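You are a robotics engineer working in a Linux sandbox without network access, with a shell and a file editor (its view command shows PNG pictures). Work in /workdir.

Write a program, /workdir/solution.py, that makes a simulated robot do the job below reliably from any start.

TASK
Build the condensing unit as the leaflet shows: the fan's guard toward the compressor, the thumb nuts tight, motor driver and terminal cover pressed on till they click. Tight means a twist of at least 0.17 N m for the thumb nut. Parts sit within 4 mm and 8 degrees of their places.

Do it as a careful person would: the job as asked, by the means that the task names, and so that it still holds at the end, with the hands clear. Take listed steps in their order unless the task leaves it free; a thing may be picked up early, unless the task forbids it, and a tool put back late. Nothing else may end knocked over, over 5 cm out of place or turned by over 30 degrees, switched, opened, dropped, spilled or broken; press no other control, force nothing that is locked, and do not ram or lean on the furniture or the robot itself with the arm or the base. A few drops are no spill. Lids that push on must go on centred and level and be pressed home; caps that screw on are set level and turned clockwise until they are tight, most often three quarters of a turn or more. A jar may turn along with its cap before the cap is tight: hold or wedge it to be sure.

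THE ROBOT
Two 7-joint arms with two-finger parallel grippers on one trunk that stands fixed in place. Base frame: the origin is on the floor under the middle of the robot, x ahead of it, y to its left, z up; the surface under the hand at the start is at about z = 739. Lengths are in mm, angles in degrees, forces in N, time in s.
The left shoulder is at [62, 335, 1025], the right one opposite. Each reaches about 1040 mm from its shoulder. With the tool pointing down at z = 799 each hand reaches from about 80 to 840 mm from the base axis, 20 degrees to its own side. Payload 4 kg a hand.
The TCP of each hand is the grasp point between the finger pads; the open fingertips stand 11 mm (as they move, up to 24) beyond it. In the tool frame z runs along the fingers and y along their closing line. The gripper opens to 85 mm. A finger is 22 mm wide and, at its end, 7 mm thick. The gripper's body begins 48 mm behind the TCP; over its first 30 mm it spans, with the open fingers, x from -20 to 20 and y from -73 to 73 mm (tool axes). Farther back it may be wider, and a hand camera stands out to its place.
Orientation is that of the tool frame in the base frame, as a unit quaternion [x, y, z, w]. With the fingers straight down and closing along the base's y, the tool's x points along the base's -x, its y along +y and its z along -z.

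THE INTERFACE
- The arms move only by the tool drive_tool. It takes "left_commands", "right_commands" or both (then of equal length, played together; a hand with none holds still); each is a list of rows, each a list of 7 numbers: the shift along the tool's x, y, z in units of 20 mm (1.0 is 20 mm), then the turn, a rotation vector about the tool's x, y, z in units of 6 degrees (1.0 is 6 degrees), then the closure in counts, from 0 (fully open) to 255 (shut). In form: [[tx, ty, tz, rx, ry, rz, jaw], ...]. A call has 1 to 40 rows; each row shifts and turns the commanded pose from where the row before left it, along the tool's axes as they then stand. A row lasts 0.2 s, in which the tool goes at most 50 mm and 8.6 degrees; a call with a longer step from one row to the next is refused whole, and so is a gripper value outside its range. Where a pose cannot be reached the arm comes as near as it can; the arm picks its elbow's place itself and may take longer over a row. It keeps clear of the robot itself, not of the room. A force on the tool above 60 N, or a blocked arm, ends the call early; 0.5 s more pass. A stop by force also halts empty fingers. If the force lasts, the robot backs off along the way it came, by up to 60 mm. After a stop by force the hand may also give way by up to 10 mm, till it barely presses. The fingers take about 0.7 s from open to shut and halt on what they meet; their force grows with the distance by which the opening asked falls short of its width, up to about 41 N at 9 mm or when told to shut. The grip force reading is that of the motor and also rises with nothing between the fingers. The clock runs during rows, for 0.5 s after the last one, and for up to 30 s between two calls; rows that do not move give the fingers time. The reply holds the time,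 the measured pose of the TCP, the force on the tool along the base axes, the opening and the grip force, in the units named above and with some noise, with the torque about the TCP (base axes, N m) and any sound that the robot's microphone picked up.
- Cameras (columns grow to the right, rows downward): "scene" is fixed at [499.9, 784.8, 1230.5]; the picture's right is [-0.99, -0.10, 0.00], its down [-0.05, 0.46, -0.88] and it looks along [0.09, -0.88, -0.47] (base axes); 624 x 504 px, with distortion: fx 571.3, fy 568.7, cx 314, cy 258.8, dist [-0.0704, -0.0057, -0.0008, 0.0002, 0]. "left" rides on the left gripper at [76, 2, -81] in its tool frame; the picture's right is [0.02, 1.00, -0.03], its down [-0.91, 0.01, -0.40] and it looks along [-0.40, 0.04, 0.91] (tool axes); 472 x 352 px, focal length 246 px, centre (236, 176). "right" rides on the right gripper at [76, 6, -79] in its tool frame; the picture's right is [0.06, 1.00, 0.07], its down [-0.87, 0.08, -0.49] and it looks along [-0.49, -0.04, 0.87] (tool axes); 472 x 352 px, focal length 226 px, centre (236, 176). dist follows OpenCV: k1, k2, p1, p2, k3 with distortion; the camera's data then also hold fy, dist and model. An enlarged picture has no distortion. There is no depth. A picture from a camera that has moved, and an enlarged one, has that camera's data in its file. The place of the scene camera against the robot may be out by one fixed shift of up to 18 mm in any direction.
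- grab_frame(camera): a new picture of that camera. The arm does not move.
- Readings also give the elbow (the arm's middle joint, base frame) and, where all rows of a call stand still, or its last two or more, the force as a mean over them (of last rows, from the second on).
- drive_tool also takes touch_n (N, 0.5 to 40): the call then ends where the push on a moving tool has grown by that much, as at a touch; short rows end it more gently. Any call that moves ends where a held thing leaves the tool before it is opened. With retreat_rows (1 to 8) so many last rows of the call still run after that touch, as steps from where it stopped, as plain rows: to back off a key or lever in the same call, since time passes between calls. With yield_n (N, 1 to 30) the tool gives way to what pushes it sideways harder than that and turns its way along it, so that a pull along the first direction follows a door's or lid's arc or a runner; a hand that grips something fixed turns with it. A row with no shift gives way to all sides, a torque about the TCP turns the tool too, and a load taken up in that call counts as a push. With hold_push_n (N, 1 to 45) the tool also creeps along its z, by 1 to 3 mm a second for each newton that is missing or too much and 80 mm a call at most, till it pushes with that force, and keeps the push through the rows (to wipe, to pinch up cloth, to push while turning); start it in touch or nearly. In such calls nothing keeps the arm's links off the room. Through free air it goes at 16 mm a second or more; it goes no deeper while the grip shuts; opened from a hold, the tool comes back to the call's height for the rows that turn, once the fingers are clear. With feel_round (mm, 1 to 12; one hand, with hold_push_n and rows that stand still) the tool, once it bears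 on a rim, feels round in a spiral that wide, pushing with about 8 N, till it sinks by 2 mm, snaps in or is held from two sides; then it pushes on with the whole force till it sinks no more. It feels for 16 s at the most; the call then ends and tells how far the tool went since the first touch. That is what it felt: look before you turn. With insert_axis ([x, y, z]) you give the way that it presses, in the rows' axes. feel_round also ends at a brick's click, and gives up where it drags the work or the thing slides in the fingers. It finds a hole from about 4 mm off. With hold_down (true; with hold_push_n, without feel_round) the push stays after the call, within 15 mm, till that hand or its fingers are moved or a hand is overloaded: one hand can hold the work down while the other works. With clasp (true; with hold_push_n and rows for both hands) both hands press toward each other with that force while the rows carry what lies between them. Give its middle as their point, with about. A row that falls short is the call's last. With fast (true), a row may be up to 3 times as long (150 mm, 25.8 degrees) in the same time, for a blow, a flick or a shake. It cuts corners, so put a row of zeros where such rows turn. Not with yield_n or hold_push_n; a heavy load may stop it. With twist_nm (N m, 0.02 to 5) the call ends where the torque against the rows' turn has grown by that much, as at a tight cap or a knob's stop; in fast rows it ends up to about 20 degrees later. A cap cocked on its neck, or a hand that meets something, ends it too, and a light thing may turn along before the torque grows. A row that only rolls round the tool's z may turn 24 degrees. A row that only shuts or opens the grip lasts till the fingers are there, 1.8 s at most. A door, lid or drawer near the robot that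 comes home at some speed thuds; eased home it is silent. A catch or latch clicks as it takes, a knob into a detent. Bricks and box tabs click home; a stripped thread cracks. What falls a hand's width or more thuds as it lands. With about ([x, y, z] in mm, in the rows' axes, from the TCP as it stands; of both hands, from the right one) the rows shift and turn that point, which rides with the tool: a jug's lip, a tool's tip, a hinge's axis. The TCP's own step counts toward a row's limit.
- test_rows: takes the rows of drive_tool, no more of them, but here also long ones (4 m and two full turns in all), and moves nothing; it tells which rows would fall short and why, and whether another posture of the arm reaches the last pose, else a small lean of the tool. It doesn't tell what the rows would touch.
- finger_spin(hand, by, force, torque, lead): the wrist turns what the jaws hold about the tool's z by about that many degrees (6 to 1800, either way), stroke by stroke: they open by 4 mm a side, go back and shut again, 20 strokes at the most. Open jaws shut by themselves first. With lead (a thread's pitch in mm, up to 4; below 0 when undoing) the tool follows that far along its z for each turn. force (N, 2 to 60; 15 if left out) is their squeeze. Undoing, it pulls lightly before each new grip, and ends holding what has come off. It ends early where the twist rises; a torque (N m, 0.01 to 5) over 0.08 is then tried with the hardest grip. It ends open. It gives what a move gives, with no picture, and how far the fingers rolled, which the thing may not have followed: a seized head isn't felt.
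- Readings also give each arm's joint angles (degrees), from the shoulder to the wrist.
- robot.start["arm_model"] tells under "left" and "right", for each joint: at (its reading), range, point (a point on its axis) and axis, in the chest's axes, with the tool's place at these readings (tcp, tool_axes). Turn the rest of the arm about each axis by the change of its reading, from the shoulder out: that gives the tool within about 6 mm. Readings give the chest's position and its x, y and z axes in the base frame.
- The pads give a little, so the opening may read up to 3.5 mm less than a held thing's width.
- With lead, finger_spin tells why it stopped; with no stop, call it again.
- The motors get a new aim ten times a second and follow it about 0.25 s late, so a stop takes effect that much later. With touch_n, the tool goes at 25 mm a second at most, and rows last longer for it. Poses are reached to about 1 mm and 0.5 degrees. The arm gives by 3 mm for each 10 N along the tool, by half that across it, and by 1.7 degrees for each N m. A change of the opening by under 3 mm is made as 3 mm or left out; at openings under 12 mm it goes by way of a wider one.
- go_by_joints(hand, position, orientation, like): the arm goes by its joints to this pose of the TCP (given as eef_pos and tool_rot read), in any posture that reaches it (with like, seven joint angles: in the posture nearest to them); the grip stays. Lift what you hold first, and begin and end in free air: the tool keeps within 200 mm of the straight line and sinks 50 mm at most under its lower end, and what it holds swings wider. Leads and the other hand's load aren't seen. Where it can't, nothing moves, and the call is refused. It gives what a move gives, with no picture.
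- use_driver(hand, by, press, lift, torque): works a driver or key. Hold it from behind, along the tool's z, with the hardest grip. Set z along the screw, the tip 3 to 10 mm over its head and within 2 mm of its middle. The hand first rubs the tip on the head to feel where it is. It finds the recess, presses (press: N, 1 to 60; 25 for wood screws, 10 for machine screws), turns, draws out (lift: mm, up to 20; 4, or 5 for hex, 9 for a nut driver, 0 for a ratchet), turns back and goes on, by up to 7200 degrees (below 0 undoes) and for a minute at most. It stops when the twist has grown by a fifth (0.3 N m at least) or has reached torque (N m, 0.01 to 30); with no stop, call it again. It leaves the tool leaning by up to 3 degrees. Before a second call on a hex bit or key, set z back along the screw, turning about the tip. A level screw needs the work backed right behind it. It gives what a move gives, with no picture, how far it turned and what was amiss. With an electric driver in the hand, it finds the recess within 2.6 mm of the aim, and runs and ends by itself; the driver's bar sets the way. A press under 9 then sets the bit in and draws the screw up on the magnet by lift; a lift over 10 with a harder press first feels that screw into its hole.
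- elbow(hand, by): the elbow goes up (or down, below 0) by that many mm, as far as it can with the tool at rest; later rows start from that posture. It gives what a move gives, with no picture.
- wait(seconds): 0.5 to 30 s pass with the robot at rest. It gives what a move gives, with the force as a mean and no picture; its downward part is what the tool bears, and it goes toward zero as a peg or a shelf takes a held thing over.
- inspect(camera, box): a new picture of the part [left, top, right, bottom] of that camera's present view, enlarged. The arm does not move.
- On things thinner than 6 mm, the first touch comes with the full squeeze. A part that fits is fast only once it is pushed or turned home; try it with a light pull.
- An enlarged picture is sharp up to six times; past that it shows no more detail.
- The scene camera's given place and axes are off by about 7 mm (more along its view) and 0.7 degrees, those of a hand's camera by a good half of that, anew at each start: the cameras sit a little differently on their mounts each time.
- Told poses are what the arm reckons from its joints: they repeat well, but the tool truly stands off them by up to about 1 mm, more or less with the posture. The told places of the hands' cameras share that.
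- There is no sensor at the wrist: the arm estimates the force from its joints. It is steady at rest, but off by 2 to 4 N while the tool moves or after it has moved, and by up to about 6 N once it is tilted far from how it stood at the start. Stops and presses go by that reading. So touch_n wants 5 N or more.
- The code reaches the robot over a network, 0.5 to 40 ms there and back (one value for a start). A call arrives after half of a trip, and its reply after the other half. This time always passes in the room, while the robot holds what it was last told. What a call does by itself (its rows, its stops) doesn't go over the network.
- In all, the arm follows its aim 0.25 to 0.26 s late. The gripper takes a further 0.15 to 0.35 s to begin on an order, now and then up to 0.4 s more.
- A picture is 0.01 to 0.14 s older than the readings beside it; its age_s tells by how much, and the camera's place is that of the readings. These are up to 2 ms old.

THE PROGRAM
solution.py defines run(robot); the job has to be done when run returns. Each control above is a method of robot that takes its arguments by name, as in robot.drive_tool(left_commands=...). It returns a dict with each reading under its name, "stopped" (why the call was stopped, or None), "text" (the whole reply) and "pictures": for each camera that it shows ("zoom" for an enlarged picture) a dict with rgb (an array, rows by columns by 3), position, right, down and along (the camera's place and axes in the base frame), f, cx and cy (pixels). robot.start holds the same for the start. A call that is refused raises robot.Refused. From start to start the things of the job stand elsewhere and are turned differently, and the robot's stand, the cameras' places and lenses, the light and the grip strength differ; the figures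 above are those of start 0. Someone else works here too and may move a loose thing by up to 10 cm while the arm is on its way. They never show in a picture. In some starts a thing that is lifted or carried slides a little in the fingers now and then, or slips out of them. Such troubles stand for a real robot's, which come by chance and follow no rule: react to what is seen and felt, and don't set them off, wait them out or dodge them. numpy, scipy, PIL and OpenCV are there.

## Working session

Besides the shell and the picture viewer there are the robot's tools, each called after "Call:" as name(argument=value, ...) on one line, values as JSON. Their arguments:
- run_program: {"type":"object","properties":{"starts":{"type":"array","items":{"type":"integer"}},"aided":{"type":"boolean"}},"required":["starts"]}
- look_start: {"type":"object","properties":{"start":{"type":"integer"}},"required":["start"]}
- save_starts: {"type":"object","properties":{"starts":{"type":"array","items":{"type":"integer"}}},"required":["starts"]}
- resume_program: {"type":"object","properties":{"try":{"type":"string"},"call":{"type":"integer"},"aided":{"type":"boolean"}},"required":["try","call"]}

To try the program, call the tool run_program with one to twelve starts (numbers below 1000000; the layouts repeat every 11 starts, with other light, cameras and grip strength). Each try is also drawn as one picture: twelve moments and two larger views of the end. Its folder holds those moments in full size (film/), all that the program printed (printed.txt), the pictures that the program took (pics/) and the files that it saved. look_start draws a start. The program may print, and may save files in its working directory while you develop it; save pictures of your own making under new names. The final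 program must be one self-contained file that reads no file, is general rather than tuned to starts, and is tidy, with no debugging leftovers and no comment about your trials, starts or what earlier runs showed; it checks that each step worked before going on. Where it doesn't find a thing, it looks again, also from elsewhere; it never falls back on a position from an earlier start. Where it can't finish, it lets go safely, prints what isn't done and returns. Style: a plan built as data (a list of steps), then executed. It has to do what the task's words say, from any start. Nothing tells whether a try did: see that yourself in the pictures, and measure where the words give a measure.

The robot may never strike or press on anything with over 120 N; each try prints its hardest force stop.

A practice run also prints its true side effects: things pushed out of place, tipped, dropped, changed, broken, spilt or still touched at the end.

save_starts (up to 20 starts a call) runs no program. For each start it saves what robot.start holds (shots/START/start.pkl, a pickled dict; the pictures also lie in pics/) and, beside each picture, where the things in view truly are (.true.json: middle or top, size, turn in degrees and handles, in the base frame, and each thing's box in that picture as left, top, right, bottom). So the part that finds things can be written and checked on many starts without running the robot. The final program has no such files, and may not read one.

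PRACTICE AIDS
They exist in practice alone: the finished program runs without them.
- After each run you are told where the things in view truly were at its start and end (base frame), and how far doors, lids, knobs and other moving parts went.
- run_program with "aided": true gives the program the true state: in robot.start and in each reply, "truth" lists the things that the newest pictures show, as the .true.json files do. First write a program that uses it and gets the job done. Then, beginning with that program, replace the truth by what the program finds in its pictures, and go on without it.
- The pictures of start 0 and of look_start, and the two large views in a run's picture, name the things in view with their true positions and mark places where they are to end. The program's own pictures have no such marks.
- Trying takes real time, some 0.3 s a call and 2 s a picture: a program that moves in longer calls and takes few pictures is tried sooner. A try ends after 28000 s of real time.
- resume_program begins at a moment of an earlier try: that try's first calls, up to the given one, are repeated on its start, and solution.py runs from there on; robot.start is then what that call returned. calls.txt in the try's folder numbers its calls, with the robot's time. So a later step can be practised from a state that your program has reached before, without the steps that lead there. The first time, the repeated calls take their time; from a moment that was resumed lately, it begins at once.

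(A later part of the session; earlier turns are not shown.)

Call:
run_program(starts=[0], aided=true)

```text
start 0: the program ran to its end; ended at 228 s after 152 calls; force stops 0; side effects: none; picture: runs/005_start0/film.png
truly, at the start (base frame, mm): compressor mount middle [553.0, -300.0, 746.0], turned -79.0 degrees; compressor mount middle [604.0, -345.0, 746.0], turned -85.0 degrees; compressor mount middle [514.0, -421.0, 746.0], turned -91.0 degrees; small compressor middle [696.0, -388.0, 792.0], turned -118.0 degrees; guarded fan middle [699.0, 115.0, 782.0], turned -120.0 degrees; finned condenser middle [689.0, 255.0, 806.0], turned 88.0 degrees; small receiver middle [751.0, 195.0, 806.0], turned -68.0 degrees; discharge pipe middle [691.0, 315.0, 764.0], turned 178.0 degrees; liquid pipe middle [636.0, 195.0, 765.0], turned 178.0 degrees; thumb nut middle [481.0, -259.0, 746.0], turned -94.0 degrees; thumb nut middle [607.0, -547.0, 746.0], turned -70.0 degrees; thumb nut middle [555.0, -381.0, 746.0], turned -90.0 degrees; terminal cover middle [498.0, -304.0, 747.0], turned -121.0 degrees; motor driver middle [707.0, -522.0, 762.0], turned -25.0 degrees; base pan middle [742.0, -101.0, 759.0], turned -80.0 degrees; leaflet middle [931.0, -515.0, 863.0], turned -123.0 degrees
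truly, at the end (base frame, mm): compressor mount middle [553.0, -300.0, 746.0], turned -79.0 degrees; compressor mount middle [604.0, -345.0, 746.0], turned -85.0 degrees; compressor mount middle [514.0, -421.0, 746.0], turned -91.0 degrees; small compressor middle [696.0, -388.0, 792.0], turned -118.0 degrees; guarded fan middle [699.0, 115.0, 782.0], turned -120.0 degrees; finned condenser middle [689.0, 255.0, 806.0], turned 88.0 degrees; small receiver middle [751.0, 195.0, 806.0], turned -68.0 degrees; discharge pipe middle [691.0, 315.0, 764.0], turned 178.0 degrees; liquid pipe middle [636.0, 195.0, 765.0], turned 178.0 degrees; thumb nut middle [481.0, -259.0, 746.0], turned -94.0 degrees; thumb nut middle [607.0, -547.0, 746.0], turned -70.0 degrees; thumb nut middle [555.0, -381.0, 746.0], turned -90.0 degrees; terminal cover middle [498.0, -304.0, 747.0], turned -121.0 degrees; motor driver middle [707.0, -522.0, 762.0], turned -25.0 degrees; parts board middle [689.0, 251.0, 746.0], turned -92.0 degrees; base pan middle [742.0, -101.0, 759.0], turned -80.0 degrees
t: 7.1
left_eef_pos: [499.9, 399.6, 1050.0]
left_tool_rot: [0.985, -0.001, 0.174, -0.001]
left_ft_force: [0.3, -1.6, 0.1]
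left_wrist_torque: [0.31, 0.15, 0.08]
left_finger_gap: 85.2
left_finger_force: 0.1
left_joint angles: [-7.0, 5.8, 5.4, 103.2, -5.9, 51.6, 15.3]
left_elbow: [102.1, 341.0, 1442.9]
right_eef_pos: [541.4, -522.2, 982.1]
right_tool_rot: [0.0, 1.0, -0.001, 0.0]
right_ft_force: [-0.5, -0.8, 0.8]
right_wrist_torque: [0.22, -0.13, -0.2]
right_finger_gap: 85.2
right_finger_force: 0.1
right_joint angles: [2.9, 35.4, 44.2, 77.2, -24.4, 76.9, -138.7]
right_elbow: [307.8, -324.9, 1364.9]
chest position: [-0.1, -0.1, 1024.8]
chest axes: [[1.0, 0.0, 0.0], [0.0, 1.0, 0.0], [0.0, 0.0, 1.0]]
t: 15.5
left_eef_pos: [500.0, 399.6, 1050.0]
left_tool_rot: [0.985, 0.0, 0.174, -0.002]
left_ft_force: [0.7, -1.6, -0.2]
left_wrist_torque: [0.21, 0.12, 0.05]
left_finger_gap: 85.2
left_finger_force: 0.0
left_joint angles: [-7.0, 5.9, 5.4, 103.1, -5.9, 51.6, 15.2]
left_elbow: [103.0, 340.9, 1443.0]
right_eef_pos: [499.7, -399.9, 1050.0]
right_tool_rot: [0.985, -0.002, 0.174, -0.002]
right_ft_force: [-1.0, -0.6, -0.9]
right_wrist_torque: [0.02, -0.25, -0.09]
right_finger_gap: 85.2
right_finger_force: 0.0
right_joint angles: [-10.0, 6.0, 2.5, 103.1, -6.0, 51.6, 15.1]
right_elbow: [101.9, -342.9, 1443.0]
chest position: [-0.1, -0.1, 1024.8]
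chest axes: [[1.0, 0.0, 0.0], [0.0, 1.0, 0.0], [0.0, 0.0, 1.0]]
no view pan 20 60
no view fan 20 60
no view cond 20 60
```

```bash
cd /workdir; cat > dev/sheet.py <<'E'
import pickle,sys,cv2,numpy as np
def sheet(ims,cols=3):
    ims=list(ims)
    while len(ims)%cols: ims.append(ims[0]*0)
    return np.vstack([np.hstack(ims[i:i+cols]) for i in range(0,len(ims),cols)])
if __name__=='__main__':
    V=pickle.load(open(sys.argv[1],'rb'))
    names={}
    for i,p in enumerate(V):
        im=p['rgb'][:,:,::-1].copy(); cv2.putText(im,f"{i} {p['tag']}",(5,15),0,0.5,(0,0,255),1)
        names.setdefault(p['tag'][0],[]).append(im)
    for n,ims in names.items(): cv2.imwrite(f'view/{n}.png',sheet(ims)); print(n,len(ims))
E
python3 dev/sheet.py runs/005_start0/views.pkl
```

```text
comp 5
driver 5
mount 5
nut 5
cover 5
pan 4
panA 4
panB 4
panC 4
fan 4
rec 4
liq 4
cond 4
dis 4
```

View /workdir/view/comp.png

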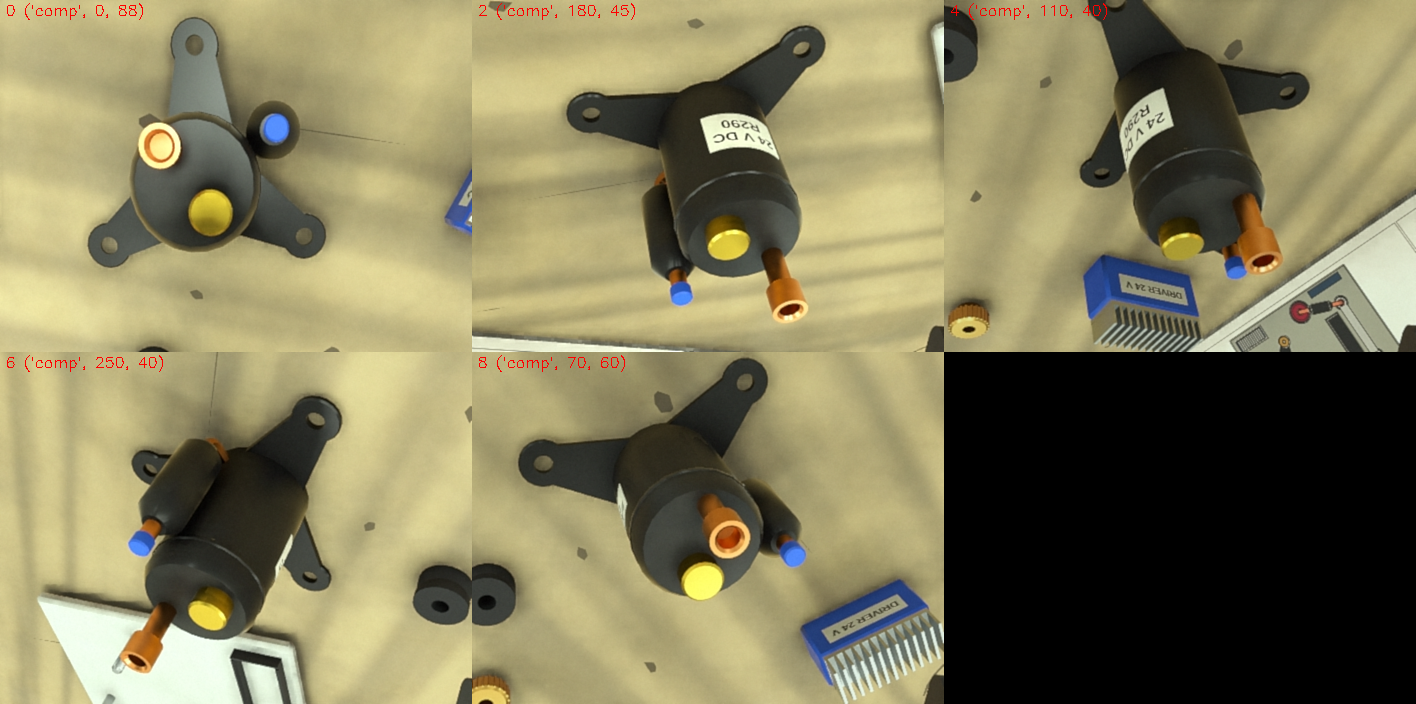

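View /workdir/view/driver.png

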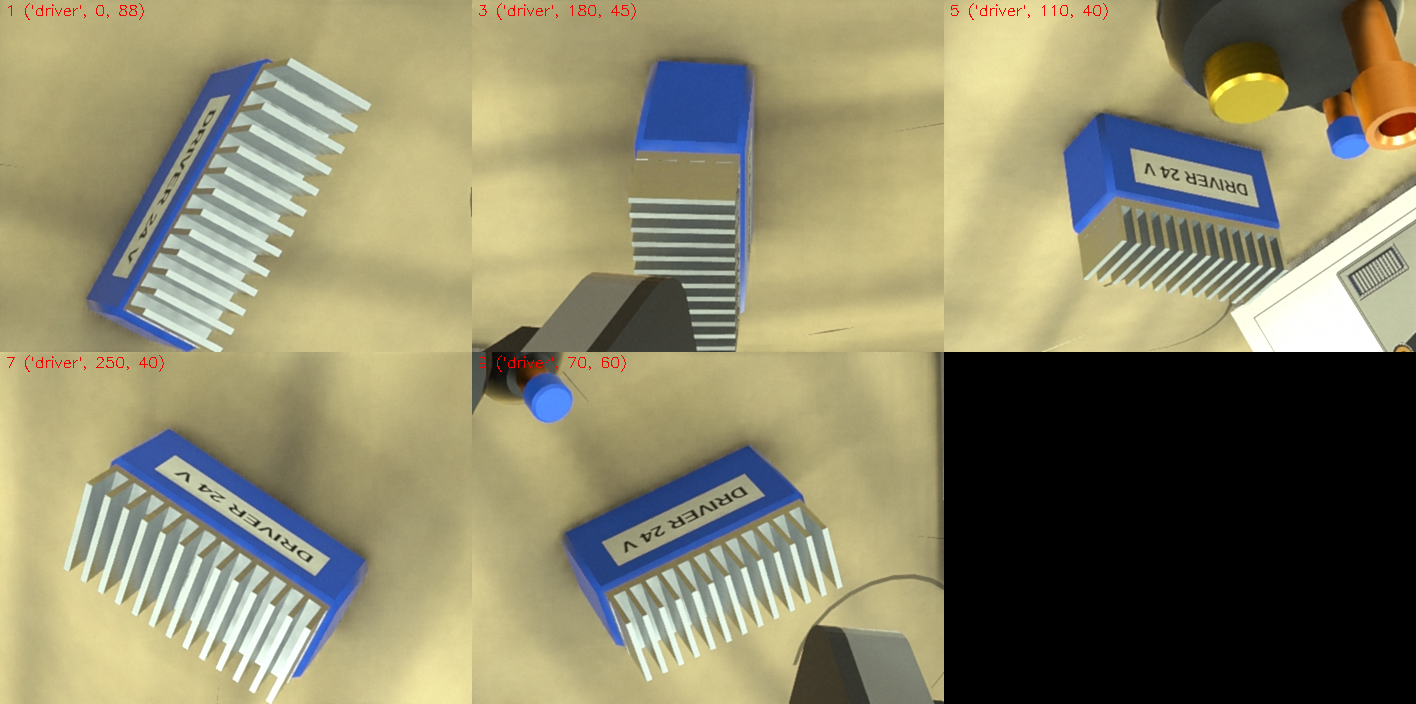

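```bash
cd /workdir; python3 -c "
import cv2,numpy as np
r=lambda n:cv2.imread(f'view/{n}.png')
cv2.imwrite('view/a.png',np.vstack([r(n)[:352] for n in ['mount','nut','cover']]))
cv2.imwrite('view/b.png',np.vstack([r(n)[:352] for n in ['pan','panA','panB','panC']]))
cv2.imwrite('view/c.png',np.vstack([r(n)[:352] for n in ['fan','rec','liq','cond','dis']]))
"
```

```text
(no output)
```

View /workdir/view/a.png

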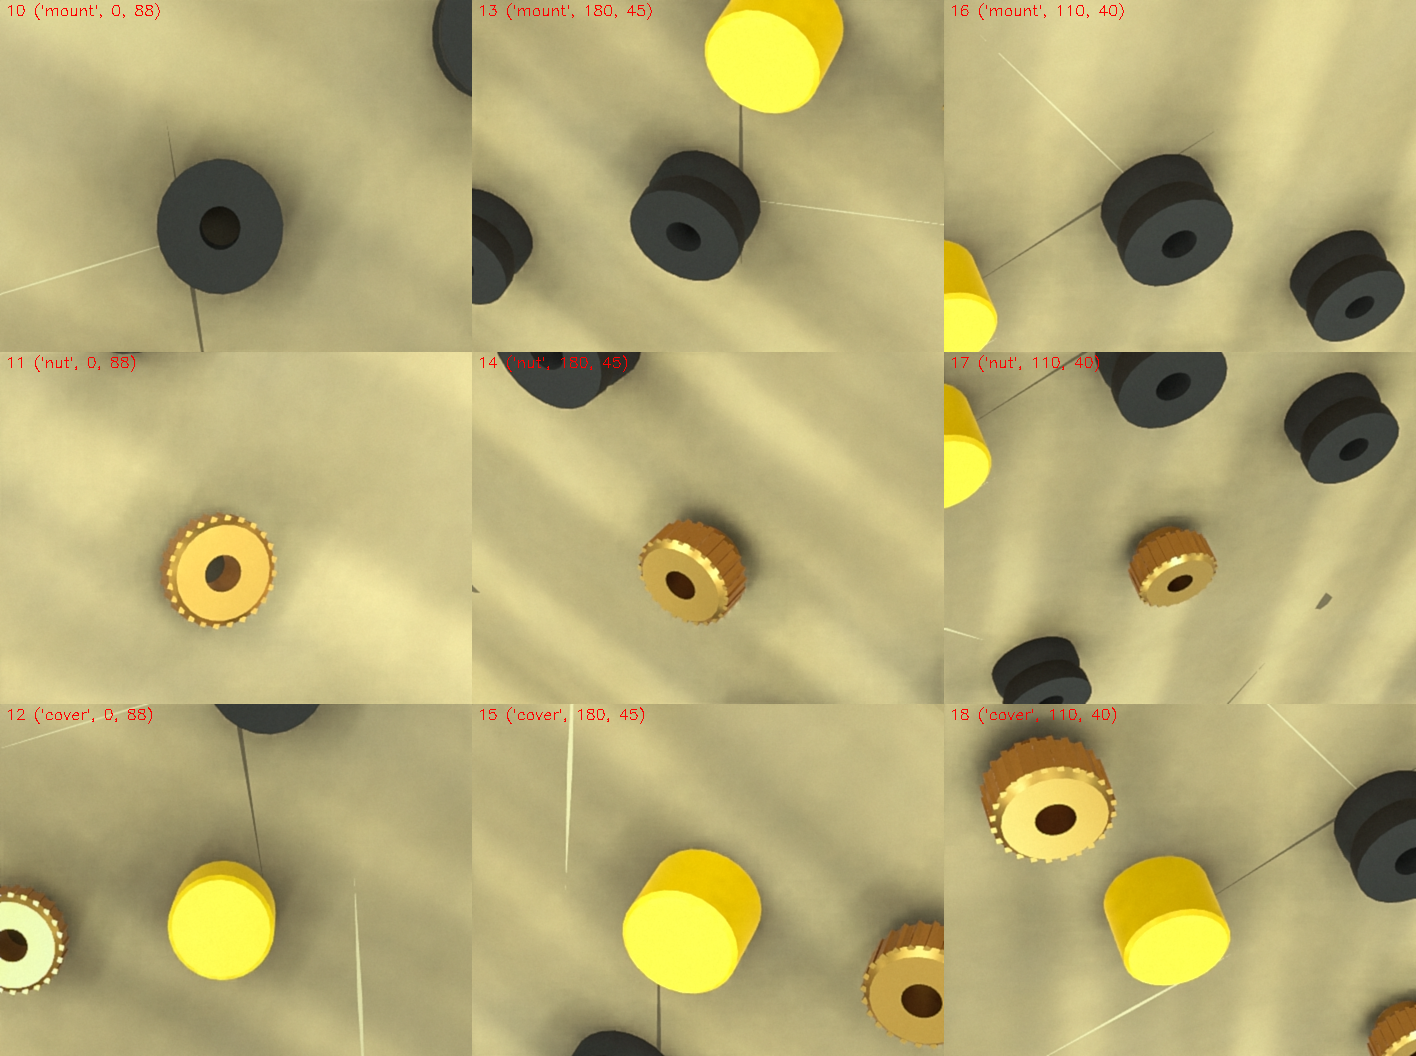

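View /workdir/view/b.png

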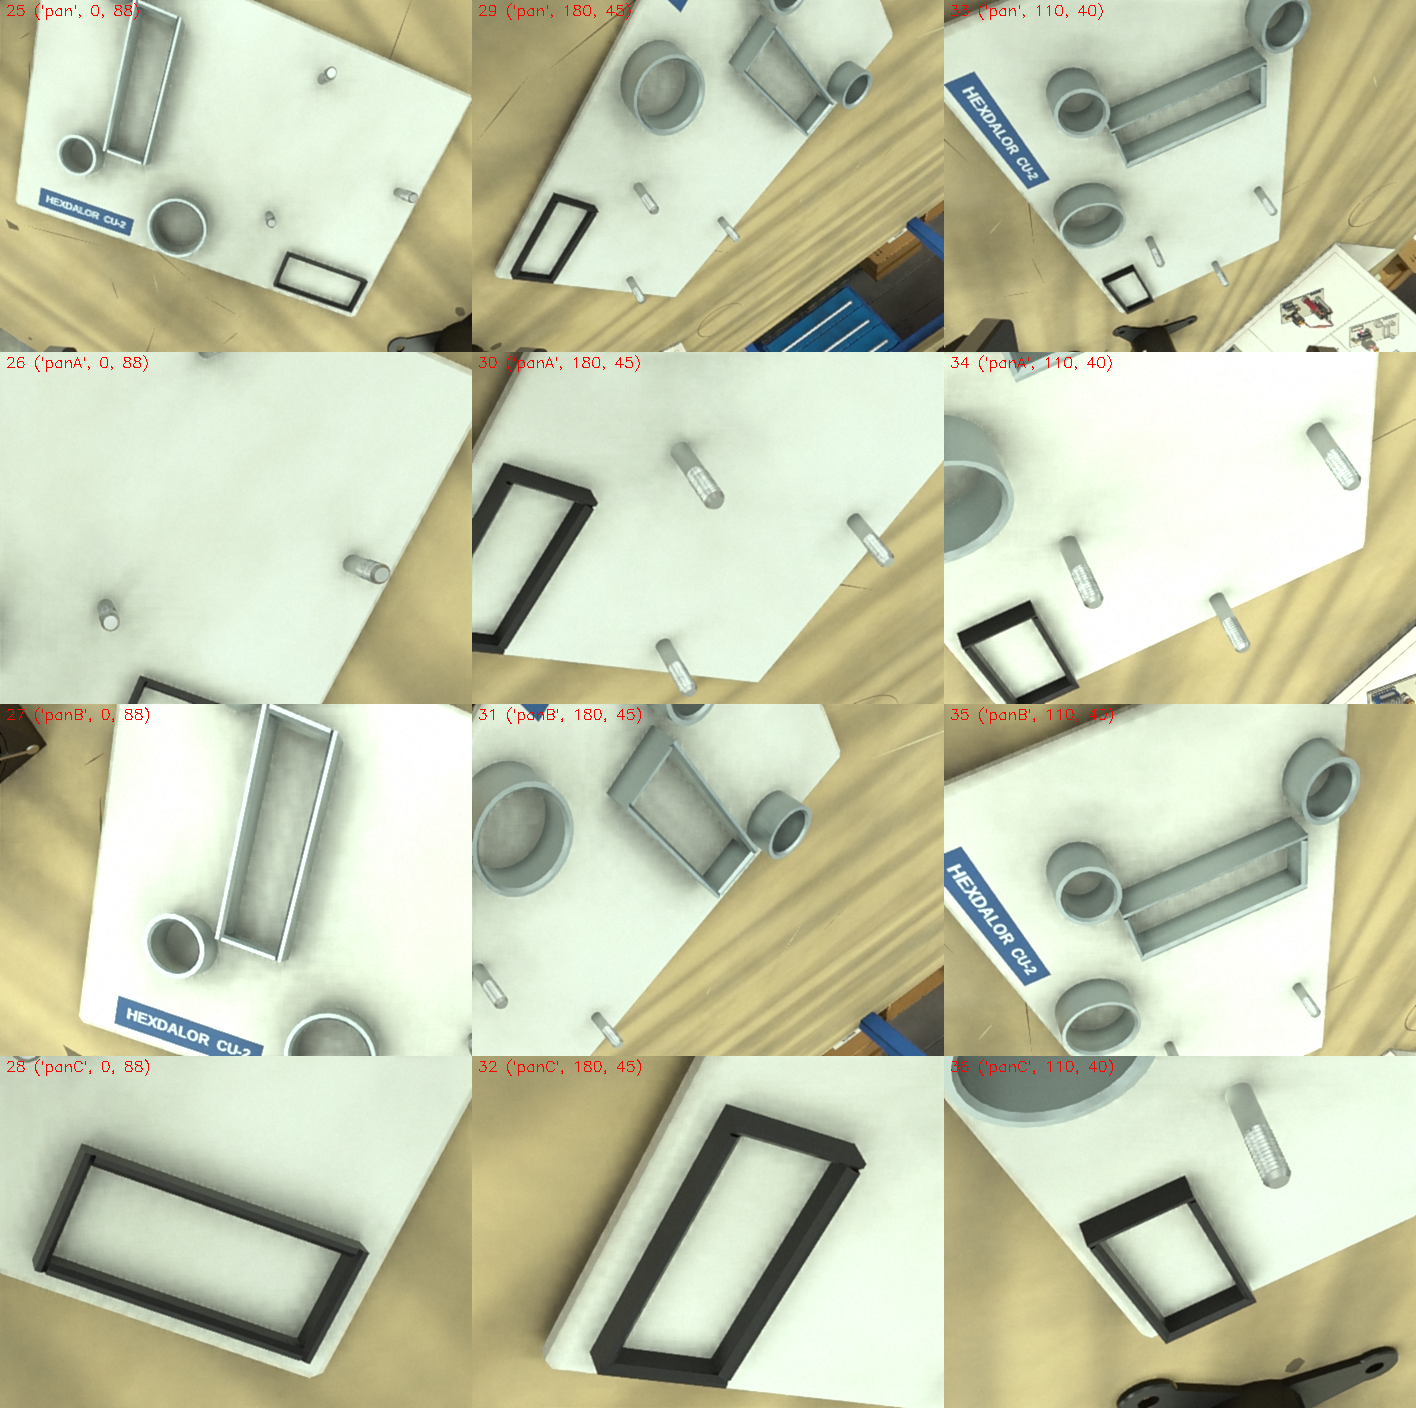

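View /workdir/view/c.png

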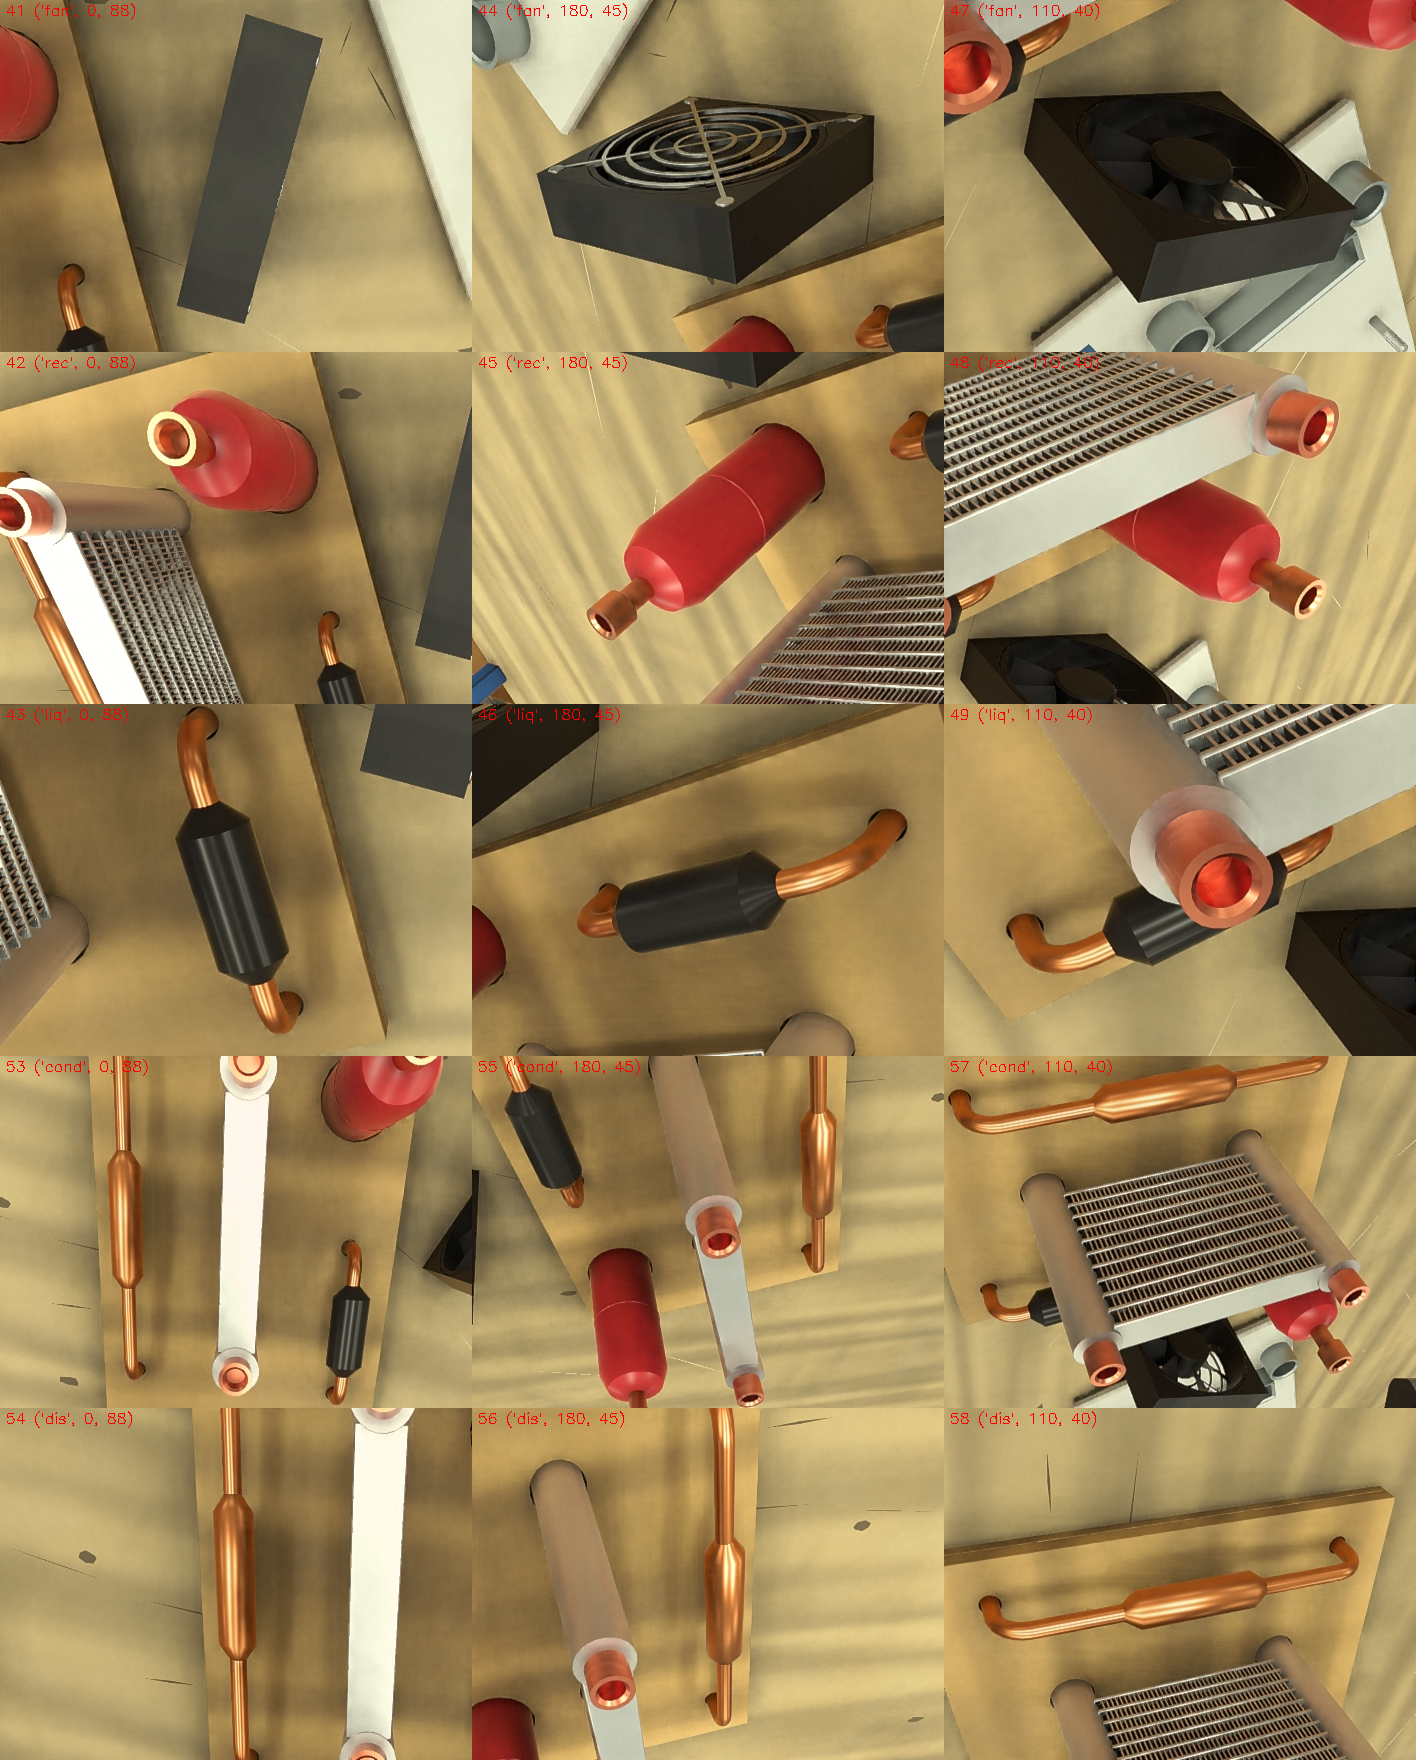

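```bash
mkdir -p /workdir/src; cd /workdir; cat > src/10_geometry.py <<'E'
import itertools

import cv2
import numpy as np
from scipy.spatial.transform import Rotation

UP = np.array([0.0, 0.0, 1.0])


# ---------------------------------------------------------------- geometry

def pose(at=(0, 0, 0), yaw=0.0, pitch=0.0, roll=0.0):
    """A 4 x 4 frame: turned about z, then about its y, then about its x."""
    angles = np.radians([yaw, pitch, roll])
    (cz, cy, cx), (sz, sy, sx) = np.cos(angles), np.sin(angles)
    return np.array([[cz * cy, cz * sy * sx - sz * cx, cz * sy * cx + sz * sx, at[0]],
                     [sz * cy, sz * sy * sx + cz * cx, sz * sy * cx - cz * sx, at[1]],
                     [-sy, cy * sx, cy * cx, at[2]],
                     [0, 0, 0, 1.0]])


def twist(vector):
    """The frame of a shift (mm) and a rotation vector (degrees)."""
    frame = pose(vector[:3])
    frame[:3, :3] = Rotation.from_rotvec(vector[3:6], degrees=True).as_matrix()
    return frame


def untwist(frame):
    return np.r_[frame[:3, 3], Rotation.from_matrix(frame[:3, :3]).as_rotvec(degrees=True)]


def inv(frame):
    return np.linalg.inv(frame)


def carry(frame, points):
    return np.asarray(points, float) @ frame[:3, :3].T + frame[:3, 3]


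def sized(frame, scale):
    return frame * [scale, scale, scale, 1]


def raised(frame, by):
    return pose((0, 0, by)) @ frame


def unit(vectors):
    return vectors / (np.linalg.norm(vectors, axis=-1, keepdims=True) + 1e-12)


def norm(vector):
    return float(np.linalg.norm(vector))


def heading(vector):
    return float(np.degrees(np.arctan2(vector[1], vector[0])))


def wrap(angle, period=360.0):
    return (angle + period / 2) % period - period / 2


def tilt_of(frame):
    return float(np.degrees(np.arccos(np.clip(frame[2, 2], -1, 1))))


def lathe(profile, colours, frame=np.eye(4), sides=32):
    """A loft of circles; the profile lists (radius, height) from the bottom, round the outside, to the top."""
    a = np.linspace(0, 2 * np.pi, sides, endpoint=False)
    return carry(frame, [np.c_[r * np.cos(a), r * np.sin(a), np.full(sides, z)] for r, z in profile]), colours


def oblong(profile, colours, frame=np.eye(4)):
    """A loft of rectangles; the profile lists (half length, half width, height)."""
    return carry(frame, [[(x, y, z), (-x, y, z), (-x, -y, z), (x, -y, z)] for x, y, z in profile]), colours


def block(x, y, bottom, top, colour, frame=np.eye(4)):
    return oblong([(0, 0, bottom), (x, y, bottom), (x, y, top), (0, 0, top)], colour, frame)


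def prism(outline, bottom, top, colour, frame=np.eye(4)):
    outline = np.asarray(outline, float)
    middle = np.zeros_like(outline) + outline.mean(0)
    layers = [(middle, bottom), (outline, bottom), (outline, top), (middle, top)]
    return carry(frame, [np.c_[ring, np.full(len(ring), z)] for ring, z in layers]), colour


def tube(path, radius, colour):
    """A round tube along a path of (x, z) points."""
    path = np.asarray(path, float)
    legs = unit(np.diff(path, axis=0))
    ways = np.r_[legs[:1], legs[:-1] + legs[1:], legs[-1:]]
    return np.array([lathe([(radius, 0)], colour, pose((x, 0, z), pitch=heading(way[::-1])), 20)[0][0]
                     for (x, z), way in zip(path, ways)]), colour


class Mesh:
    """Coloured four-sided faces and the edges between them, made from lofts."""

    def __init__(self, *lofts):
        quads, colours, edges, sides = [], [], [], []
        for rings, colour in lofts:
            bands, count = len(rings) - 1, rings.shape[1]
            names = colour.split()
            ahead = np.roll(rings, -1, 1)
            index = len(colours) + np.arange(bands * count).reshape(bands, count)
            quads.append(np.stack([rings[:-1], ahead[:-1], ahead[1:], rings[1:]], 2).reshape(-1, 4, 3))
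            colours += [names[min(band, len(names) - 1)] for band in range(bands) for _ in range(count)]
            edges += [np.stack([rings[:-1], rings[1:]], 2), np.stack([rings[1:-1], ahead[1:-1]], 2)]
            sides += [np.stack([index, np.roll(index, 1, 1)], 2), np.stack([index[:-1], index[1:]], 2)]
        self.quads = q = np.concatenate(quads)
        self.colours = np.array(colours)
        self.edges = np.concatenate([e.reshape(-1, 2, 3) for e in edges])
        self.sides = np.concatenate([s.reshape(-1, 2) for s in sides])
        spans = np.cross(q[:, 2] - q[:, 0], q[:, 3] - q[:, 1]) / 2
        self.normals, self.areas, self.centres = unit(spans), np.linalg.norm(spans, axis=1), q.mean(1)
        one, other = self.sides.T
        self.creased = (self.normals[one] * self.normals[other]).sum(1) < 0.8
        self.low, self.high = q.min((0, 1)), q.max((0, 1))
        self.corners = np.array(list(itertools.product(*zip(self.low, self.high))))
        self.middle = (self.low + self.high) / 2

    def facing(self, eye):
        return ((eye - self.centres) * self.normals).sum(1) > 0

    def scatter(self, count):
        """Points spread over the surface, and the faces that they lie on."""
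        faces = np.searchsorted(np.cumsum(self.areas), (np.arange(count) + 0.5) / count * self.areas.sum())
        u, v = ((np.arange(count)[:, None] * step + 0.5) % 1 for step in (0.7548777, 0.5698403))
        a, b, c, d = self.quads[faces].transpose(1, 0, 2)
        return (a + u * (b - a)) * (1 - v) + (d + u * (c - d)) * v, faces

    def hides(self, eye, points, margin=0.4):
        """Which points lie behind the surface as seen from the eye."""
        hidden = np.zeros(len(points), bool)
        rays = points - eye
        with np.errstate(divide="ignore", invalid="ignore"):
            spans = np.sort([(self.low - eye) / rays, (self.high - eye) / rays], axis=0)
        near = np.flatnonzero(np.maximum(spans[0].max(1), 0) < np.minimum(spans[1].min(1), 1))
        front = self.facing(eye)
        if len(near) and front.any():
            quads, normals, ways = self.quads[front] - eye, self.normals[front], unit(rays[near])
            walls = unit(np.cross(np.roll(quads, -1, 1), quads)).astype(np.float32)
            inside = np.ones((len(near), len(quads)), bool)
            for k in range(4):
                inside &= ways.astype(np.float32) @ walls[:, k].T >= -1e-7
            ray, face = np.nonzero(inside)
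            depth = (quads[face, 0] * normals[face]).sum(1) / np.minimum((ways[ray] * normals[face]).sum(1), -1e-9)
            hidden[near[ray[depth < np.linalg.norm(rays[near[ray]], axis=1) - margin]]] = True
        return hidden

    def outline(self, eye, spacing):
        """Evenly spaced places (edge, share of its length) on the creases and the silhouette."""
        one, other = self.facing(eye)[self.sides.T]
        edges = np.flatnonzero((one != other) | (self.creased & one))
        lengths = np.linalg.norm(np.diff(self.edges[edges], axis=1)[:, 0], axis=1)
        ends = np.cumsum(lengths)
        along = np.arange(spacing / 2, lengths.sum(), spacing)
        k = np.searchsorted(ends, along)
        return edges[k], 1 - (ends[k] - along) / lengths[k], (one != other)[edges[k]]
E
cat > src/30_view.py <<'E'


# ---------------------------------------------------------------- pictures

class View:
    """A picture, its camera's frame, and the (mesh, frame) pairs that rode in front of that camera."""

    def __init__(self, picture, correction=np.eye(4), covers=()):
        frame = pose(picture["position"])
        axes = np.array([picture["right"], picture["down"], picture["along"]]).T
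        frame[:3, :3] = Rotation.from_matrix(axes).as_matrix()
        self.frame = frame @ correction
        self.f = picture["f"]
        self.centre = np.array([picture["cx"], picture["cy"]]) - 0.5
        self.rgb = np.asarray(picture["rgb"], np.float32)
        self.size = np.array(self.rgb.shape[1::-1])
        self.covers = list(covers)
        self.maps = {}

    @property
    def eye(self):
        return self.frame[:3, 3]

    def depth(self, points):
        return np.maximum((points - self.eye) @ self.frame[:3, 2], 1.0)

    def project(self, points):
        local = (points - self.eye) @ self.frame[:3, :3]
        return self.centre + self.f * local[..., :2] / np.maximum(local[..., 2:], 1.0)

    def rays(self, pixels):
        flat = (np.asarray(pixels, float) - self.centre) / self.f
        return flat @ self.frame[:3, :2].T + self.frame[:3, 2]

    def on_level(self, pixels, z):
        rays = self.rays(pixels)
        return self.eye + rays * (z - self.eye[2]) / np.minimum(rays[..., 2:], -1e-3)

    def holds(self, pixels, border=3):
        return ((pixels >= border) & (pixels <= self.size - 1 - border)).all(-1)

    def shows(self, points, solids):
        shown = self.holds(self.project(points))
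        for mesh, frame in [*solids, *self.covers]:
            back = inv(frame)
            shown[shown] = ~mesh.hides(carry(back, self.eye), carry(back, points[shown]))
        return shown

    def trace(self, mesh, frame, others=(), spacing=5.0):
        """The visible edge points of a mesh: own coordinates, normals in the picture, silhouette or not."""
        step = spacing * self.depth(carry(frame, mesh.middle)) / self.f
        edges, share, rim = mesh.outline(carry(inv(frame), self.eye), max(step, 0.4))
        start, end = mesh.edges[edges].transpose(1, 0, 2)
        local = start + (end - start) * share[:, None]
        points = carry(frame, local)
        way = self.project(carry(frame, local + 0.1 * unit(end - start))) - self.project(points)
        keep = self.shows(points, [(mesh, frame), *others])
        keep &= np.linalg.norm(way, axis=1) > 0.02 * self.f / self.depth(points)
        self.traced = edges[keep], share[keep]  # DEV
        return local[keep], unit(way[keep])[:, ::-1] * [1, -1], rim[keep]

    def steps(self, pixels, normals, reach):
        """The colour steps along each normal: their offsets (px) and heights, 0 where there is none."""
        offsets = np.arange(-reach - 2, reach + 3)
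        line = pixels[:, None] + offsets[:, None] * normals[:, None]
        aside = normals[:, None, ::-1] * [1, -1]
        profile = sum(cv2.remap(self.rgb, (line + k * aside).astype(np.float32), None, cv2.INTER_LINEAR,
                                borderMode=cv2.BORDER_REPLICATE) for k in (-2, -1, 0, 1, 2)) / 5
        slope = np.linalg.norm(profile[:, 2:] - profile[:, :-2], axis=2)
        before, here, after = slope[:, :-2], slope[:, 1:-1], slope[:, 2:]
        peak = (here >= before) & (here > after)
        shift = 0.5 * (before - after) / np.minimum(before - 2 * here + after, -1e-6)
        return offsets[2:-2] + shift * peak, here * peak / (40 + profile[:, 2:-2].mean(2)) * 140

    def match(self, points, normals, doubt):
        """Pairs edge points with steps about `doubt` mm away: planes through the eye, and their weights."""
        pixels = self.project(points)
        spread = np.maximum(doubt * self.f / self.depth(points), 1.0)[:, None]
        offsets, heights = self.steps(pixels, normals, int(min(2.5 * spread.max(), 60)) + 1)
        trust = np.maximum(heights - 7, 0) / (heights + 25)
        best = np.arange(len(points)), (trust * np.exp(-0.5 * (offsets / spread) ** 2)).argmax(1)
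        found = pixels + offsets[best][:, None] * normals
        planes = unit(np.cross(self.rays(found), self.rays(found + normals[:, ::-1] * [1, -1])))
        return planes, trust[best]

    def edge_map(self, blur):
        """For eight directions, how clear an edge lies within about `blur` px of each pixel."""
        blur = int(np.clip(round(blur), 1, 12))
        if blur not in self.maps:
            smooth = cv2.GaussianBlur(self.rgb, (0, 0), 0.8)
            gx, gy = (cv2.Sobel(smooth, -1, *d) / 4 for d in ((1, 0), (0, 1)))
            xx, yy, xy = (gx * gx).sum(2), (gy * gy).sum(2), (gx * gy).sum(2)
            height = np.sqrt(xx + yy) / (40 + smooth.mean(2)) * 140
            trust = np.maximum(height - 6, 0) / (height + 30)
            double = np.arctan2(2 * xy, xx - yy)
            disc = cv2.getStructuringElement(cv2.MORPH_ELLIPSE, (blur | 1, blur | 1))
            layers = [trust * np.maximum(np.cos(double - k * np.float32(np.pi / 4)), 0) ** 3 for k in range(8)]
            layers = np.array([cv2.GaussianBlur(cv2.dilate(layer, disc), (0, 0), blur / 2) for layer in layers])
            self.maps[blur] = (layers - 0.7 * layers.mean(0)).astype(np.float16)
        return self.maps[blur]
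E
cat > dev/pmodels.py <<'E'
# parametric models for measuring
def fillet(pts, rad):
    out=[pts[0]]
    pts=np.array(pts,float)
    for a,b,c in zip(pts,pts[1:],pts[2:]):
        p,q=b+rad*unit(a-b),b+rad*unit(c-b)
        out+=[(1-t)**2*p+2*t*(1-t)*b+t*t*q for t in np.linspace(0,1,7)]
    return out+[pts[-1]]
def cup(x,y,ro,ri,ch,z0,z1):
    return lathe([(ro,z0),(ro,z1),(ri+ch,z1),(ri,z1-ch),(ri,z0)],'grey',pose((x,y,0)))
def wall(x,y,a,b,t,ch,z0,z1,col):
    return oblong([(a+t,b+t,z0),(a+t,b+t,z1),(a+ch,b+ch,z1),(a,b,z1-ch),(a,b,z0)],col,pose((x,y,0)))
def m_pan(top=8,e=1.5,cx=78,cy=15,rs=62,sr=3.5,sh=43,sc=1.2,hx=-110,hy=20,hd=60,hro=15,hri=12,hc=1,hh=30,rx=-25,ry=-68,rro=24,rri=21,rh=28,fx=-78,fy=20,fa=13.3,fb=46.8,ft=3,fc=1.5,fh=26,dx=115,dy=-78,da=35.5,db=13.5,dt=3,dc=1.5,dh=16,lx=-100,ly=-88,la=40,lb=8,W=100):
    return Mesh(oblong([(0,0,0),(160,W,0),(160,W,top-e),(160-e,W-e,top),(0,0,top)],'white'),
      *[lathe([(sr,top),(sr,sh-sc),(sr-sc,sh),(0,sh)],'steel',pose((cx,cy,0),a)@pose((rs,0,0)),16) for a in (0,120,240)],
      cup(hx,hy+hd,hro,hri,hc,top,hh),cup(hx,hy-hd,hro,hri,hc,top,hh),cup(rx,ry,rro,rri,hc,top,rh),
      wall(fx,fy,fa,fb,ft,fc,top,fh,'grey'),wall(dx,dy,da,db,dt,dc,top,dh,'black'),
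      oblong([(la,lb,top-1),(la,lb,top+0.1),(0,0,top+0.1)],'blue',pose((lx,ly,0))))
def m_mount(r=13,h=16,ri=4.2,w=11.5,a=5):
    return Mesh(lathe([(ri,0),(r,0),(r,a),(w,h/2),(r,h-a),(r,h),(ri,h),(ri,0)],'black'))
def m_cover(r=12.5,h=18,c=1.2):
    return Mesh(lathe([(0,0),(r,0),(r,h-c),(r-c,h),(0,h)],'yellow'))
def m_nut(r=11.4,h=16,ri=3.7,rt=9.6,c=1,b=5):
    return Mesh(lathe([(ri,0),(7,0),(7,b),(r,b),(r,h-c),(rt,h),(ri,h),(ri,0)],'brass'))
def m_fan(a=12.5,b=46,h=92):
    return Mesh(block(a,b,0,h,'black'))
def m_driver(a=35,b=13,h=34,c=1.5,fa=33,fb=11.5,H=50):
    return Mesh(oblong([(0,0,0),(a,b,0),(a,b,h-c),(a-c,b-c,h),(0,0,h)],'blue'),
      *[block(0.7,fb,h,H,'steel',pose((x,0,0))) for x in np.linspace(-fa+.7,fa-.7,12)])
def port(frame,z0,z1,z2,r0,r1,ri,c):
    return lathe([(r0,z0),(r0,z1-2),(r1,z1),(r1,z2),(ri+c,z2),(ri,z2-c),(ri,z2-10),(0,z2-10)],'copper',frame,24)
def m_comp(rs=62,re=11,rh=4.5,ft=3,w0=15,w1=9,r=27,rc=28,z1=62,z2=74,rd=22,z3=80,z4=83,tx=8,ty=-6,tr=9,th=92,tc=1,px=-16,py=7,p1=100,ph=114,pr0=5,pr=7.5,pri=4.4,pc=1.4,ax=19,ay=33,ar=11,a0=20,a1=70,br=5.5,b0=86,b1=94):
    arc=lambda r,z:None
    feet=[]
    for a in (0,120,240):
        F=pose(yaw=a)
        feet+=[lathe([(rh,0),(re,0),(re,ft),(rh,ft),(rh,0),(re,0)],'black',F@pose((rs,0,0)),24),
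               prism([(15,-w0),(rs-5.5,-w1),(rs-5.5,w1),(15,w0)],0,ft,'black',F)]
    A=pose((ax,ay,0))
    return Mesh(*feet,lathe([(0,2),(r,2),(r,z1),(rc,z1),(rc,z2),(rd,z3),(0,z4)],'black'),
      lathe([(tr,78),(tr,th-tc),(tr-tc,th),(0,th)],'brass',pose((tx,ty,0))),
      port(pose((px,py,0)),78,p1,ph,pr0,pr,pri,pc),
      lathe([(0,a0-6),(4,a0-6),(ar,a0),(ar,a1),(4,a1+6),(4,b0),(br,b0),(br,b1-1),(br-1,b1),(0,b1)],'black black black black copper blue',A,24))
def m_rec(r=20,z1=92,r2=14,z2=101,z3=106,p1=116,h=130,pr0=5,pr=7.5,pri=4.4,pc=1.4):
    return Mesh(lathe([(0,0),(r,0),(r,z1),(r2,z2),(pr0,z3)],'red'),port(np.eye(4),z3,p1,h,pr0,pr,pri,pc))
def m_cond(d=60,r=11,z1=116,h=130,pr=7.5,pri=4.4,pc=1.4,a=9,b0=24,b1=112):
    return Mesh(*[lathe([(0,0),(r,0),(r,z1),(pr,z1),(pr,h),(pri+pc,h),(pri,h-pc),(pri,h-10),(0,h-10)],'steel steel steel copper',pose((0,y,0)),24) for y in (-d,d)],block(a,d-5,b0,b1,'steel'))
def pipe(d,za,zb,rad,r,m,l,c,R,col):
    th=np.degrees(np.arctan2(zb-za,d))
    F=pose((0,0,(za+zb)/2),pitch=90-th)@pose((0,0,m))
    return Mesh(tube(fillet([(-d/2,0),(-d/2,za),(d/2,zb),(d/2,0)],rad),r,'copper'),lathe([(r,-l-c),(R,-l),(R,l),(r,l+c)],col,F,24))
def m_dis(d=180,za=34,zb=34,rad=14,r=4,m=0,l=24,c=6,R=8.5): return pipe(d,za,zb,rad,r,m,l,c,R,'copper')
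def m_liq(d=92,za=34,zb=34,rad=14,r=4,m=0,l=18,c=6,R=10): return pipe(d,za,zb,rad,r,m,l,c,R,'black')
E
cat > dev/lib.py <<'E'
import pickle, json, inspect, sys, glob, os, time
for f in ['src/10_geometry.py','src/30_view.py','dev/pmodels.py']: exec(open('/workdir/'+f).read())
np.set_printoptions(precision=2,suppress=True,linewidth=200)
def sheet(ims,cols=3):
    ims=list(ims)
    while len(ims)%cols: ims.append(ims[0]*0)
    return np.vstack([np.hstack(ims[i:i+cols]) for i in range(0,len(ims),cols)])
def overlay(v,items,others=(),text='',gain=1):
    im=np.clip(255*(v.rgb[:,:,::-1]/255)**(1/gain),0,255).astype(np.uint8).copy()
    for mesh,T in items:
        loc,n,rim=v.trace(mesh,T,others,3)
        for p,r in zip(v.project(carry(T,loc)),rim):
            im[int(round(p[1])),int(round(p[0]))]=(255,0,255) if r else (0,200,0)
    cv2.putText(im,text,(5,15),0,0.5,(0,0,255),1)
    return im
def shift2d(v,mesh,T,others,mm):
    loc,n,rim=v.trace(mesh,T,others)
    P=carry(T,loc); px=v.project(P); k=v.f/v.depth(P).mean()
    b=np.round(np.arctan2(n[:,1],n[:,0])/(np.pi/8)).astype(int)%8
    c=np.zeros(2)
    for R,st in [(mm*k,3),(4,1)]:
        M=v.edge_map(st+1)
        g=np.arange(-R,R+.1,st); G=np.stack(np.meshgrid(g,g),-1).reshape(-1,2)+c
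        q=np.clip(np.round(px[None]+G[:,None]).astype(int),0,v.size-1)
        sc=(M[b[None],q[...,1],q[...,0]]*np.where(rim,1,.5)).mean(1); c=G[sc.argmax()]
    return c
E
cat > dev/cal0.py <<'E'
exec(open('/workdir/dev/lib.py').read())
V=pickle.load(open('runs/005_start0/views.pkl','rb'))
s=0.9406; Z=738.8
T=dict(comp=pose((696,-388,Z),-118)@pose((-15.5*s,0,0)),driver=pose((707,-522,Z),-25),mount=pose((553,-300,Z)),nut=pose((555,-381,Z)),cover=pose((498,-304,Z)),pan=pose((742,-101,Z),-80),fan=pose((699,115,Z),-120),rec=pose((751,195,Z+6*s)),cond=pose((689,255,Z+6*s),88),liq=pose((636,195,Z+6*s),178),dis=pose((691,315,Z+6*s),178))
if __name__=='__main__':
  from scipy.optimize import least_squares
  C={}
  for arm in ['left','right']:
    obs=[]
    for p in V:
        if p['arm']!=arm: continue
        n=p['tag'][0].rstrip('ABC'); v=View(p); m=globals()['m_'+n]()
        c=shift2d(v,m,sized(T[n],s),[],11)
        loc,_,_=v.trace(m,sized(T[n],s)); P=carry(sized(T[n],s),loc.mean(0))
        obs.append((p,P,v.project(P)+c))
    def res(x):
        out=[]
        for p,P,q in obs:
            v=View(p,twist(x)); out+=list((v.project(P)-q)*v.depth(P)/v.f)
        return np.r_[out,x[:3]/10,x[3:]]
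    r=least_squares(res,np.zeros(6),loss='cauchy',f_scale=1); print(arm,r.x,r.fun); C[arm]=twist(r.x)
  pickle.dump(C,open('dev/C0.pkl','wb'))
  ims=[]
  for i in [0,2,6,25,27,33,28,7,14,45,57,46]:
    p=V[i]; n=p['tag'][0].rstrip('ABC'); ims.append(overlay(View(p,C[p['arm']]),[(globals()['m_'+n](),sized(T[n],s))],text=str(i)))
  cv2.imwrite('view/a.png',sheet(ims))
E
time python3 dev/cal0.py
```

```text
left [-3.63 -0.6   3.77  0.21  0.52 -0.33] [ 0.06  0.3  -0.48  0.17 -0.64  0.23  1.14 -0.18  1.61 -0.41  0.58  0.18 -0.72  0.28 -1.48 -0.06 -0.05 -0.23  0.69  0.3   0.78 -0.04 -0.38  1.09  0.76  0.39  0.34 -3.72 -0.47 -0.89 -1.2  -0.59 -0.71
 -0.47 -0.56  0.95  1.38 -0.99  0.29  0.22 -0.36 -0.06  0.38  0.21  0.52 -0.33]
right [ 4.85 -4.57 -2.95  0.7  -0.27  0.28] [ 0.23 -0.22 -0.87  0.53  0.22  0.33  0.15 -0.33  0.2   0.49  0.2   0.18 -0.3   0.8   0.7   0.15  0.06 -0.59 -0.11 -0.6   0.47  0.1   0.35  1.27  0.33 -0.03  0.45  0.13  0.38  0.02 -0.29 -0.21  0.24
  0.42  0.41  0.41  0.49  0.23 -0.35 -0.03 -0.56 -0.17 -0.01 -0.34 -0.28  0.28  1.39  0.14  0.77 -0.21 -0.36  0.26 -1.1   2.41 -0.79 -0.32  1.93  3.49 -0.59  0.26 -1.14 -0.16  0.14 -2.01 -3.89 -0.71
 -1.26  0.73 -1.73 -0.43 -0.82 -2.92 -1.76 -0.67  0.49 -0.41 -0.43  1.21  1.51 -1.38  2.33 -1.23  0.49 -0.46 -0.29  0.7  -0.27  0.28]
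real	0m6.747s
user	0m9.388s
sys	0m0.268s
```

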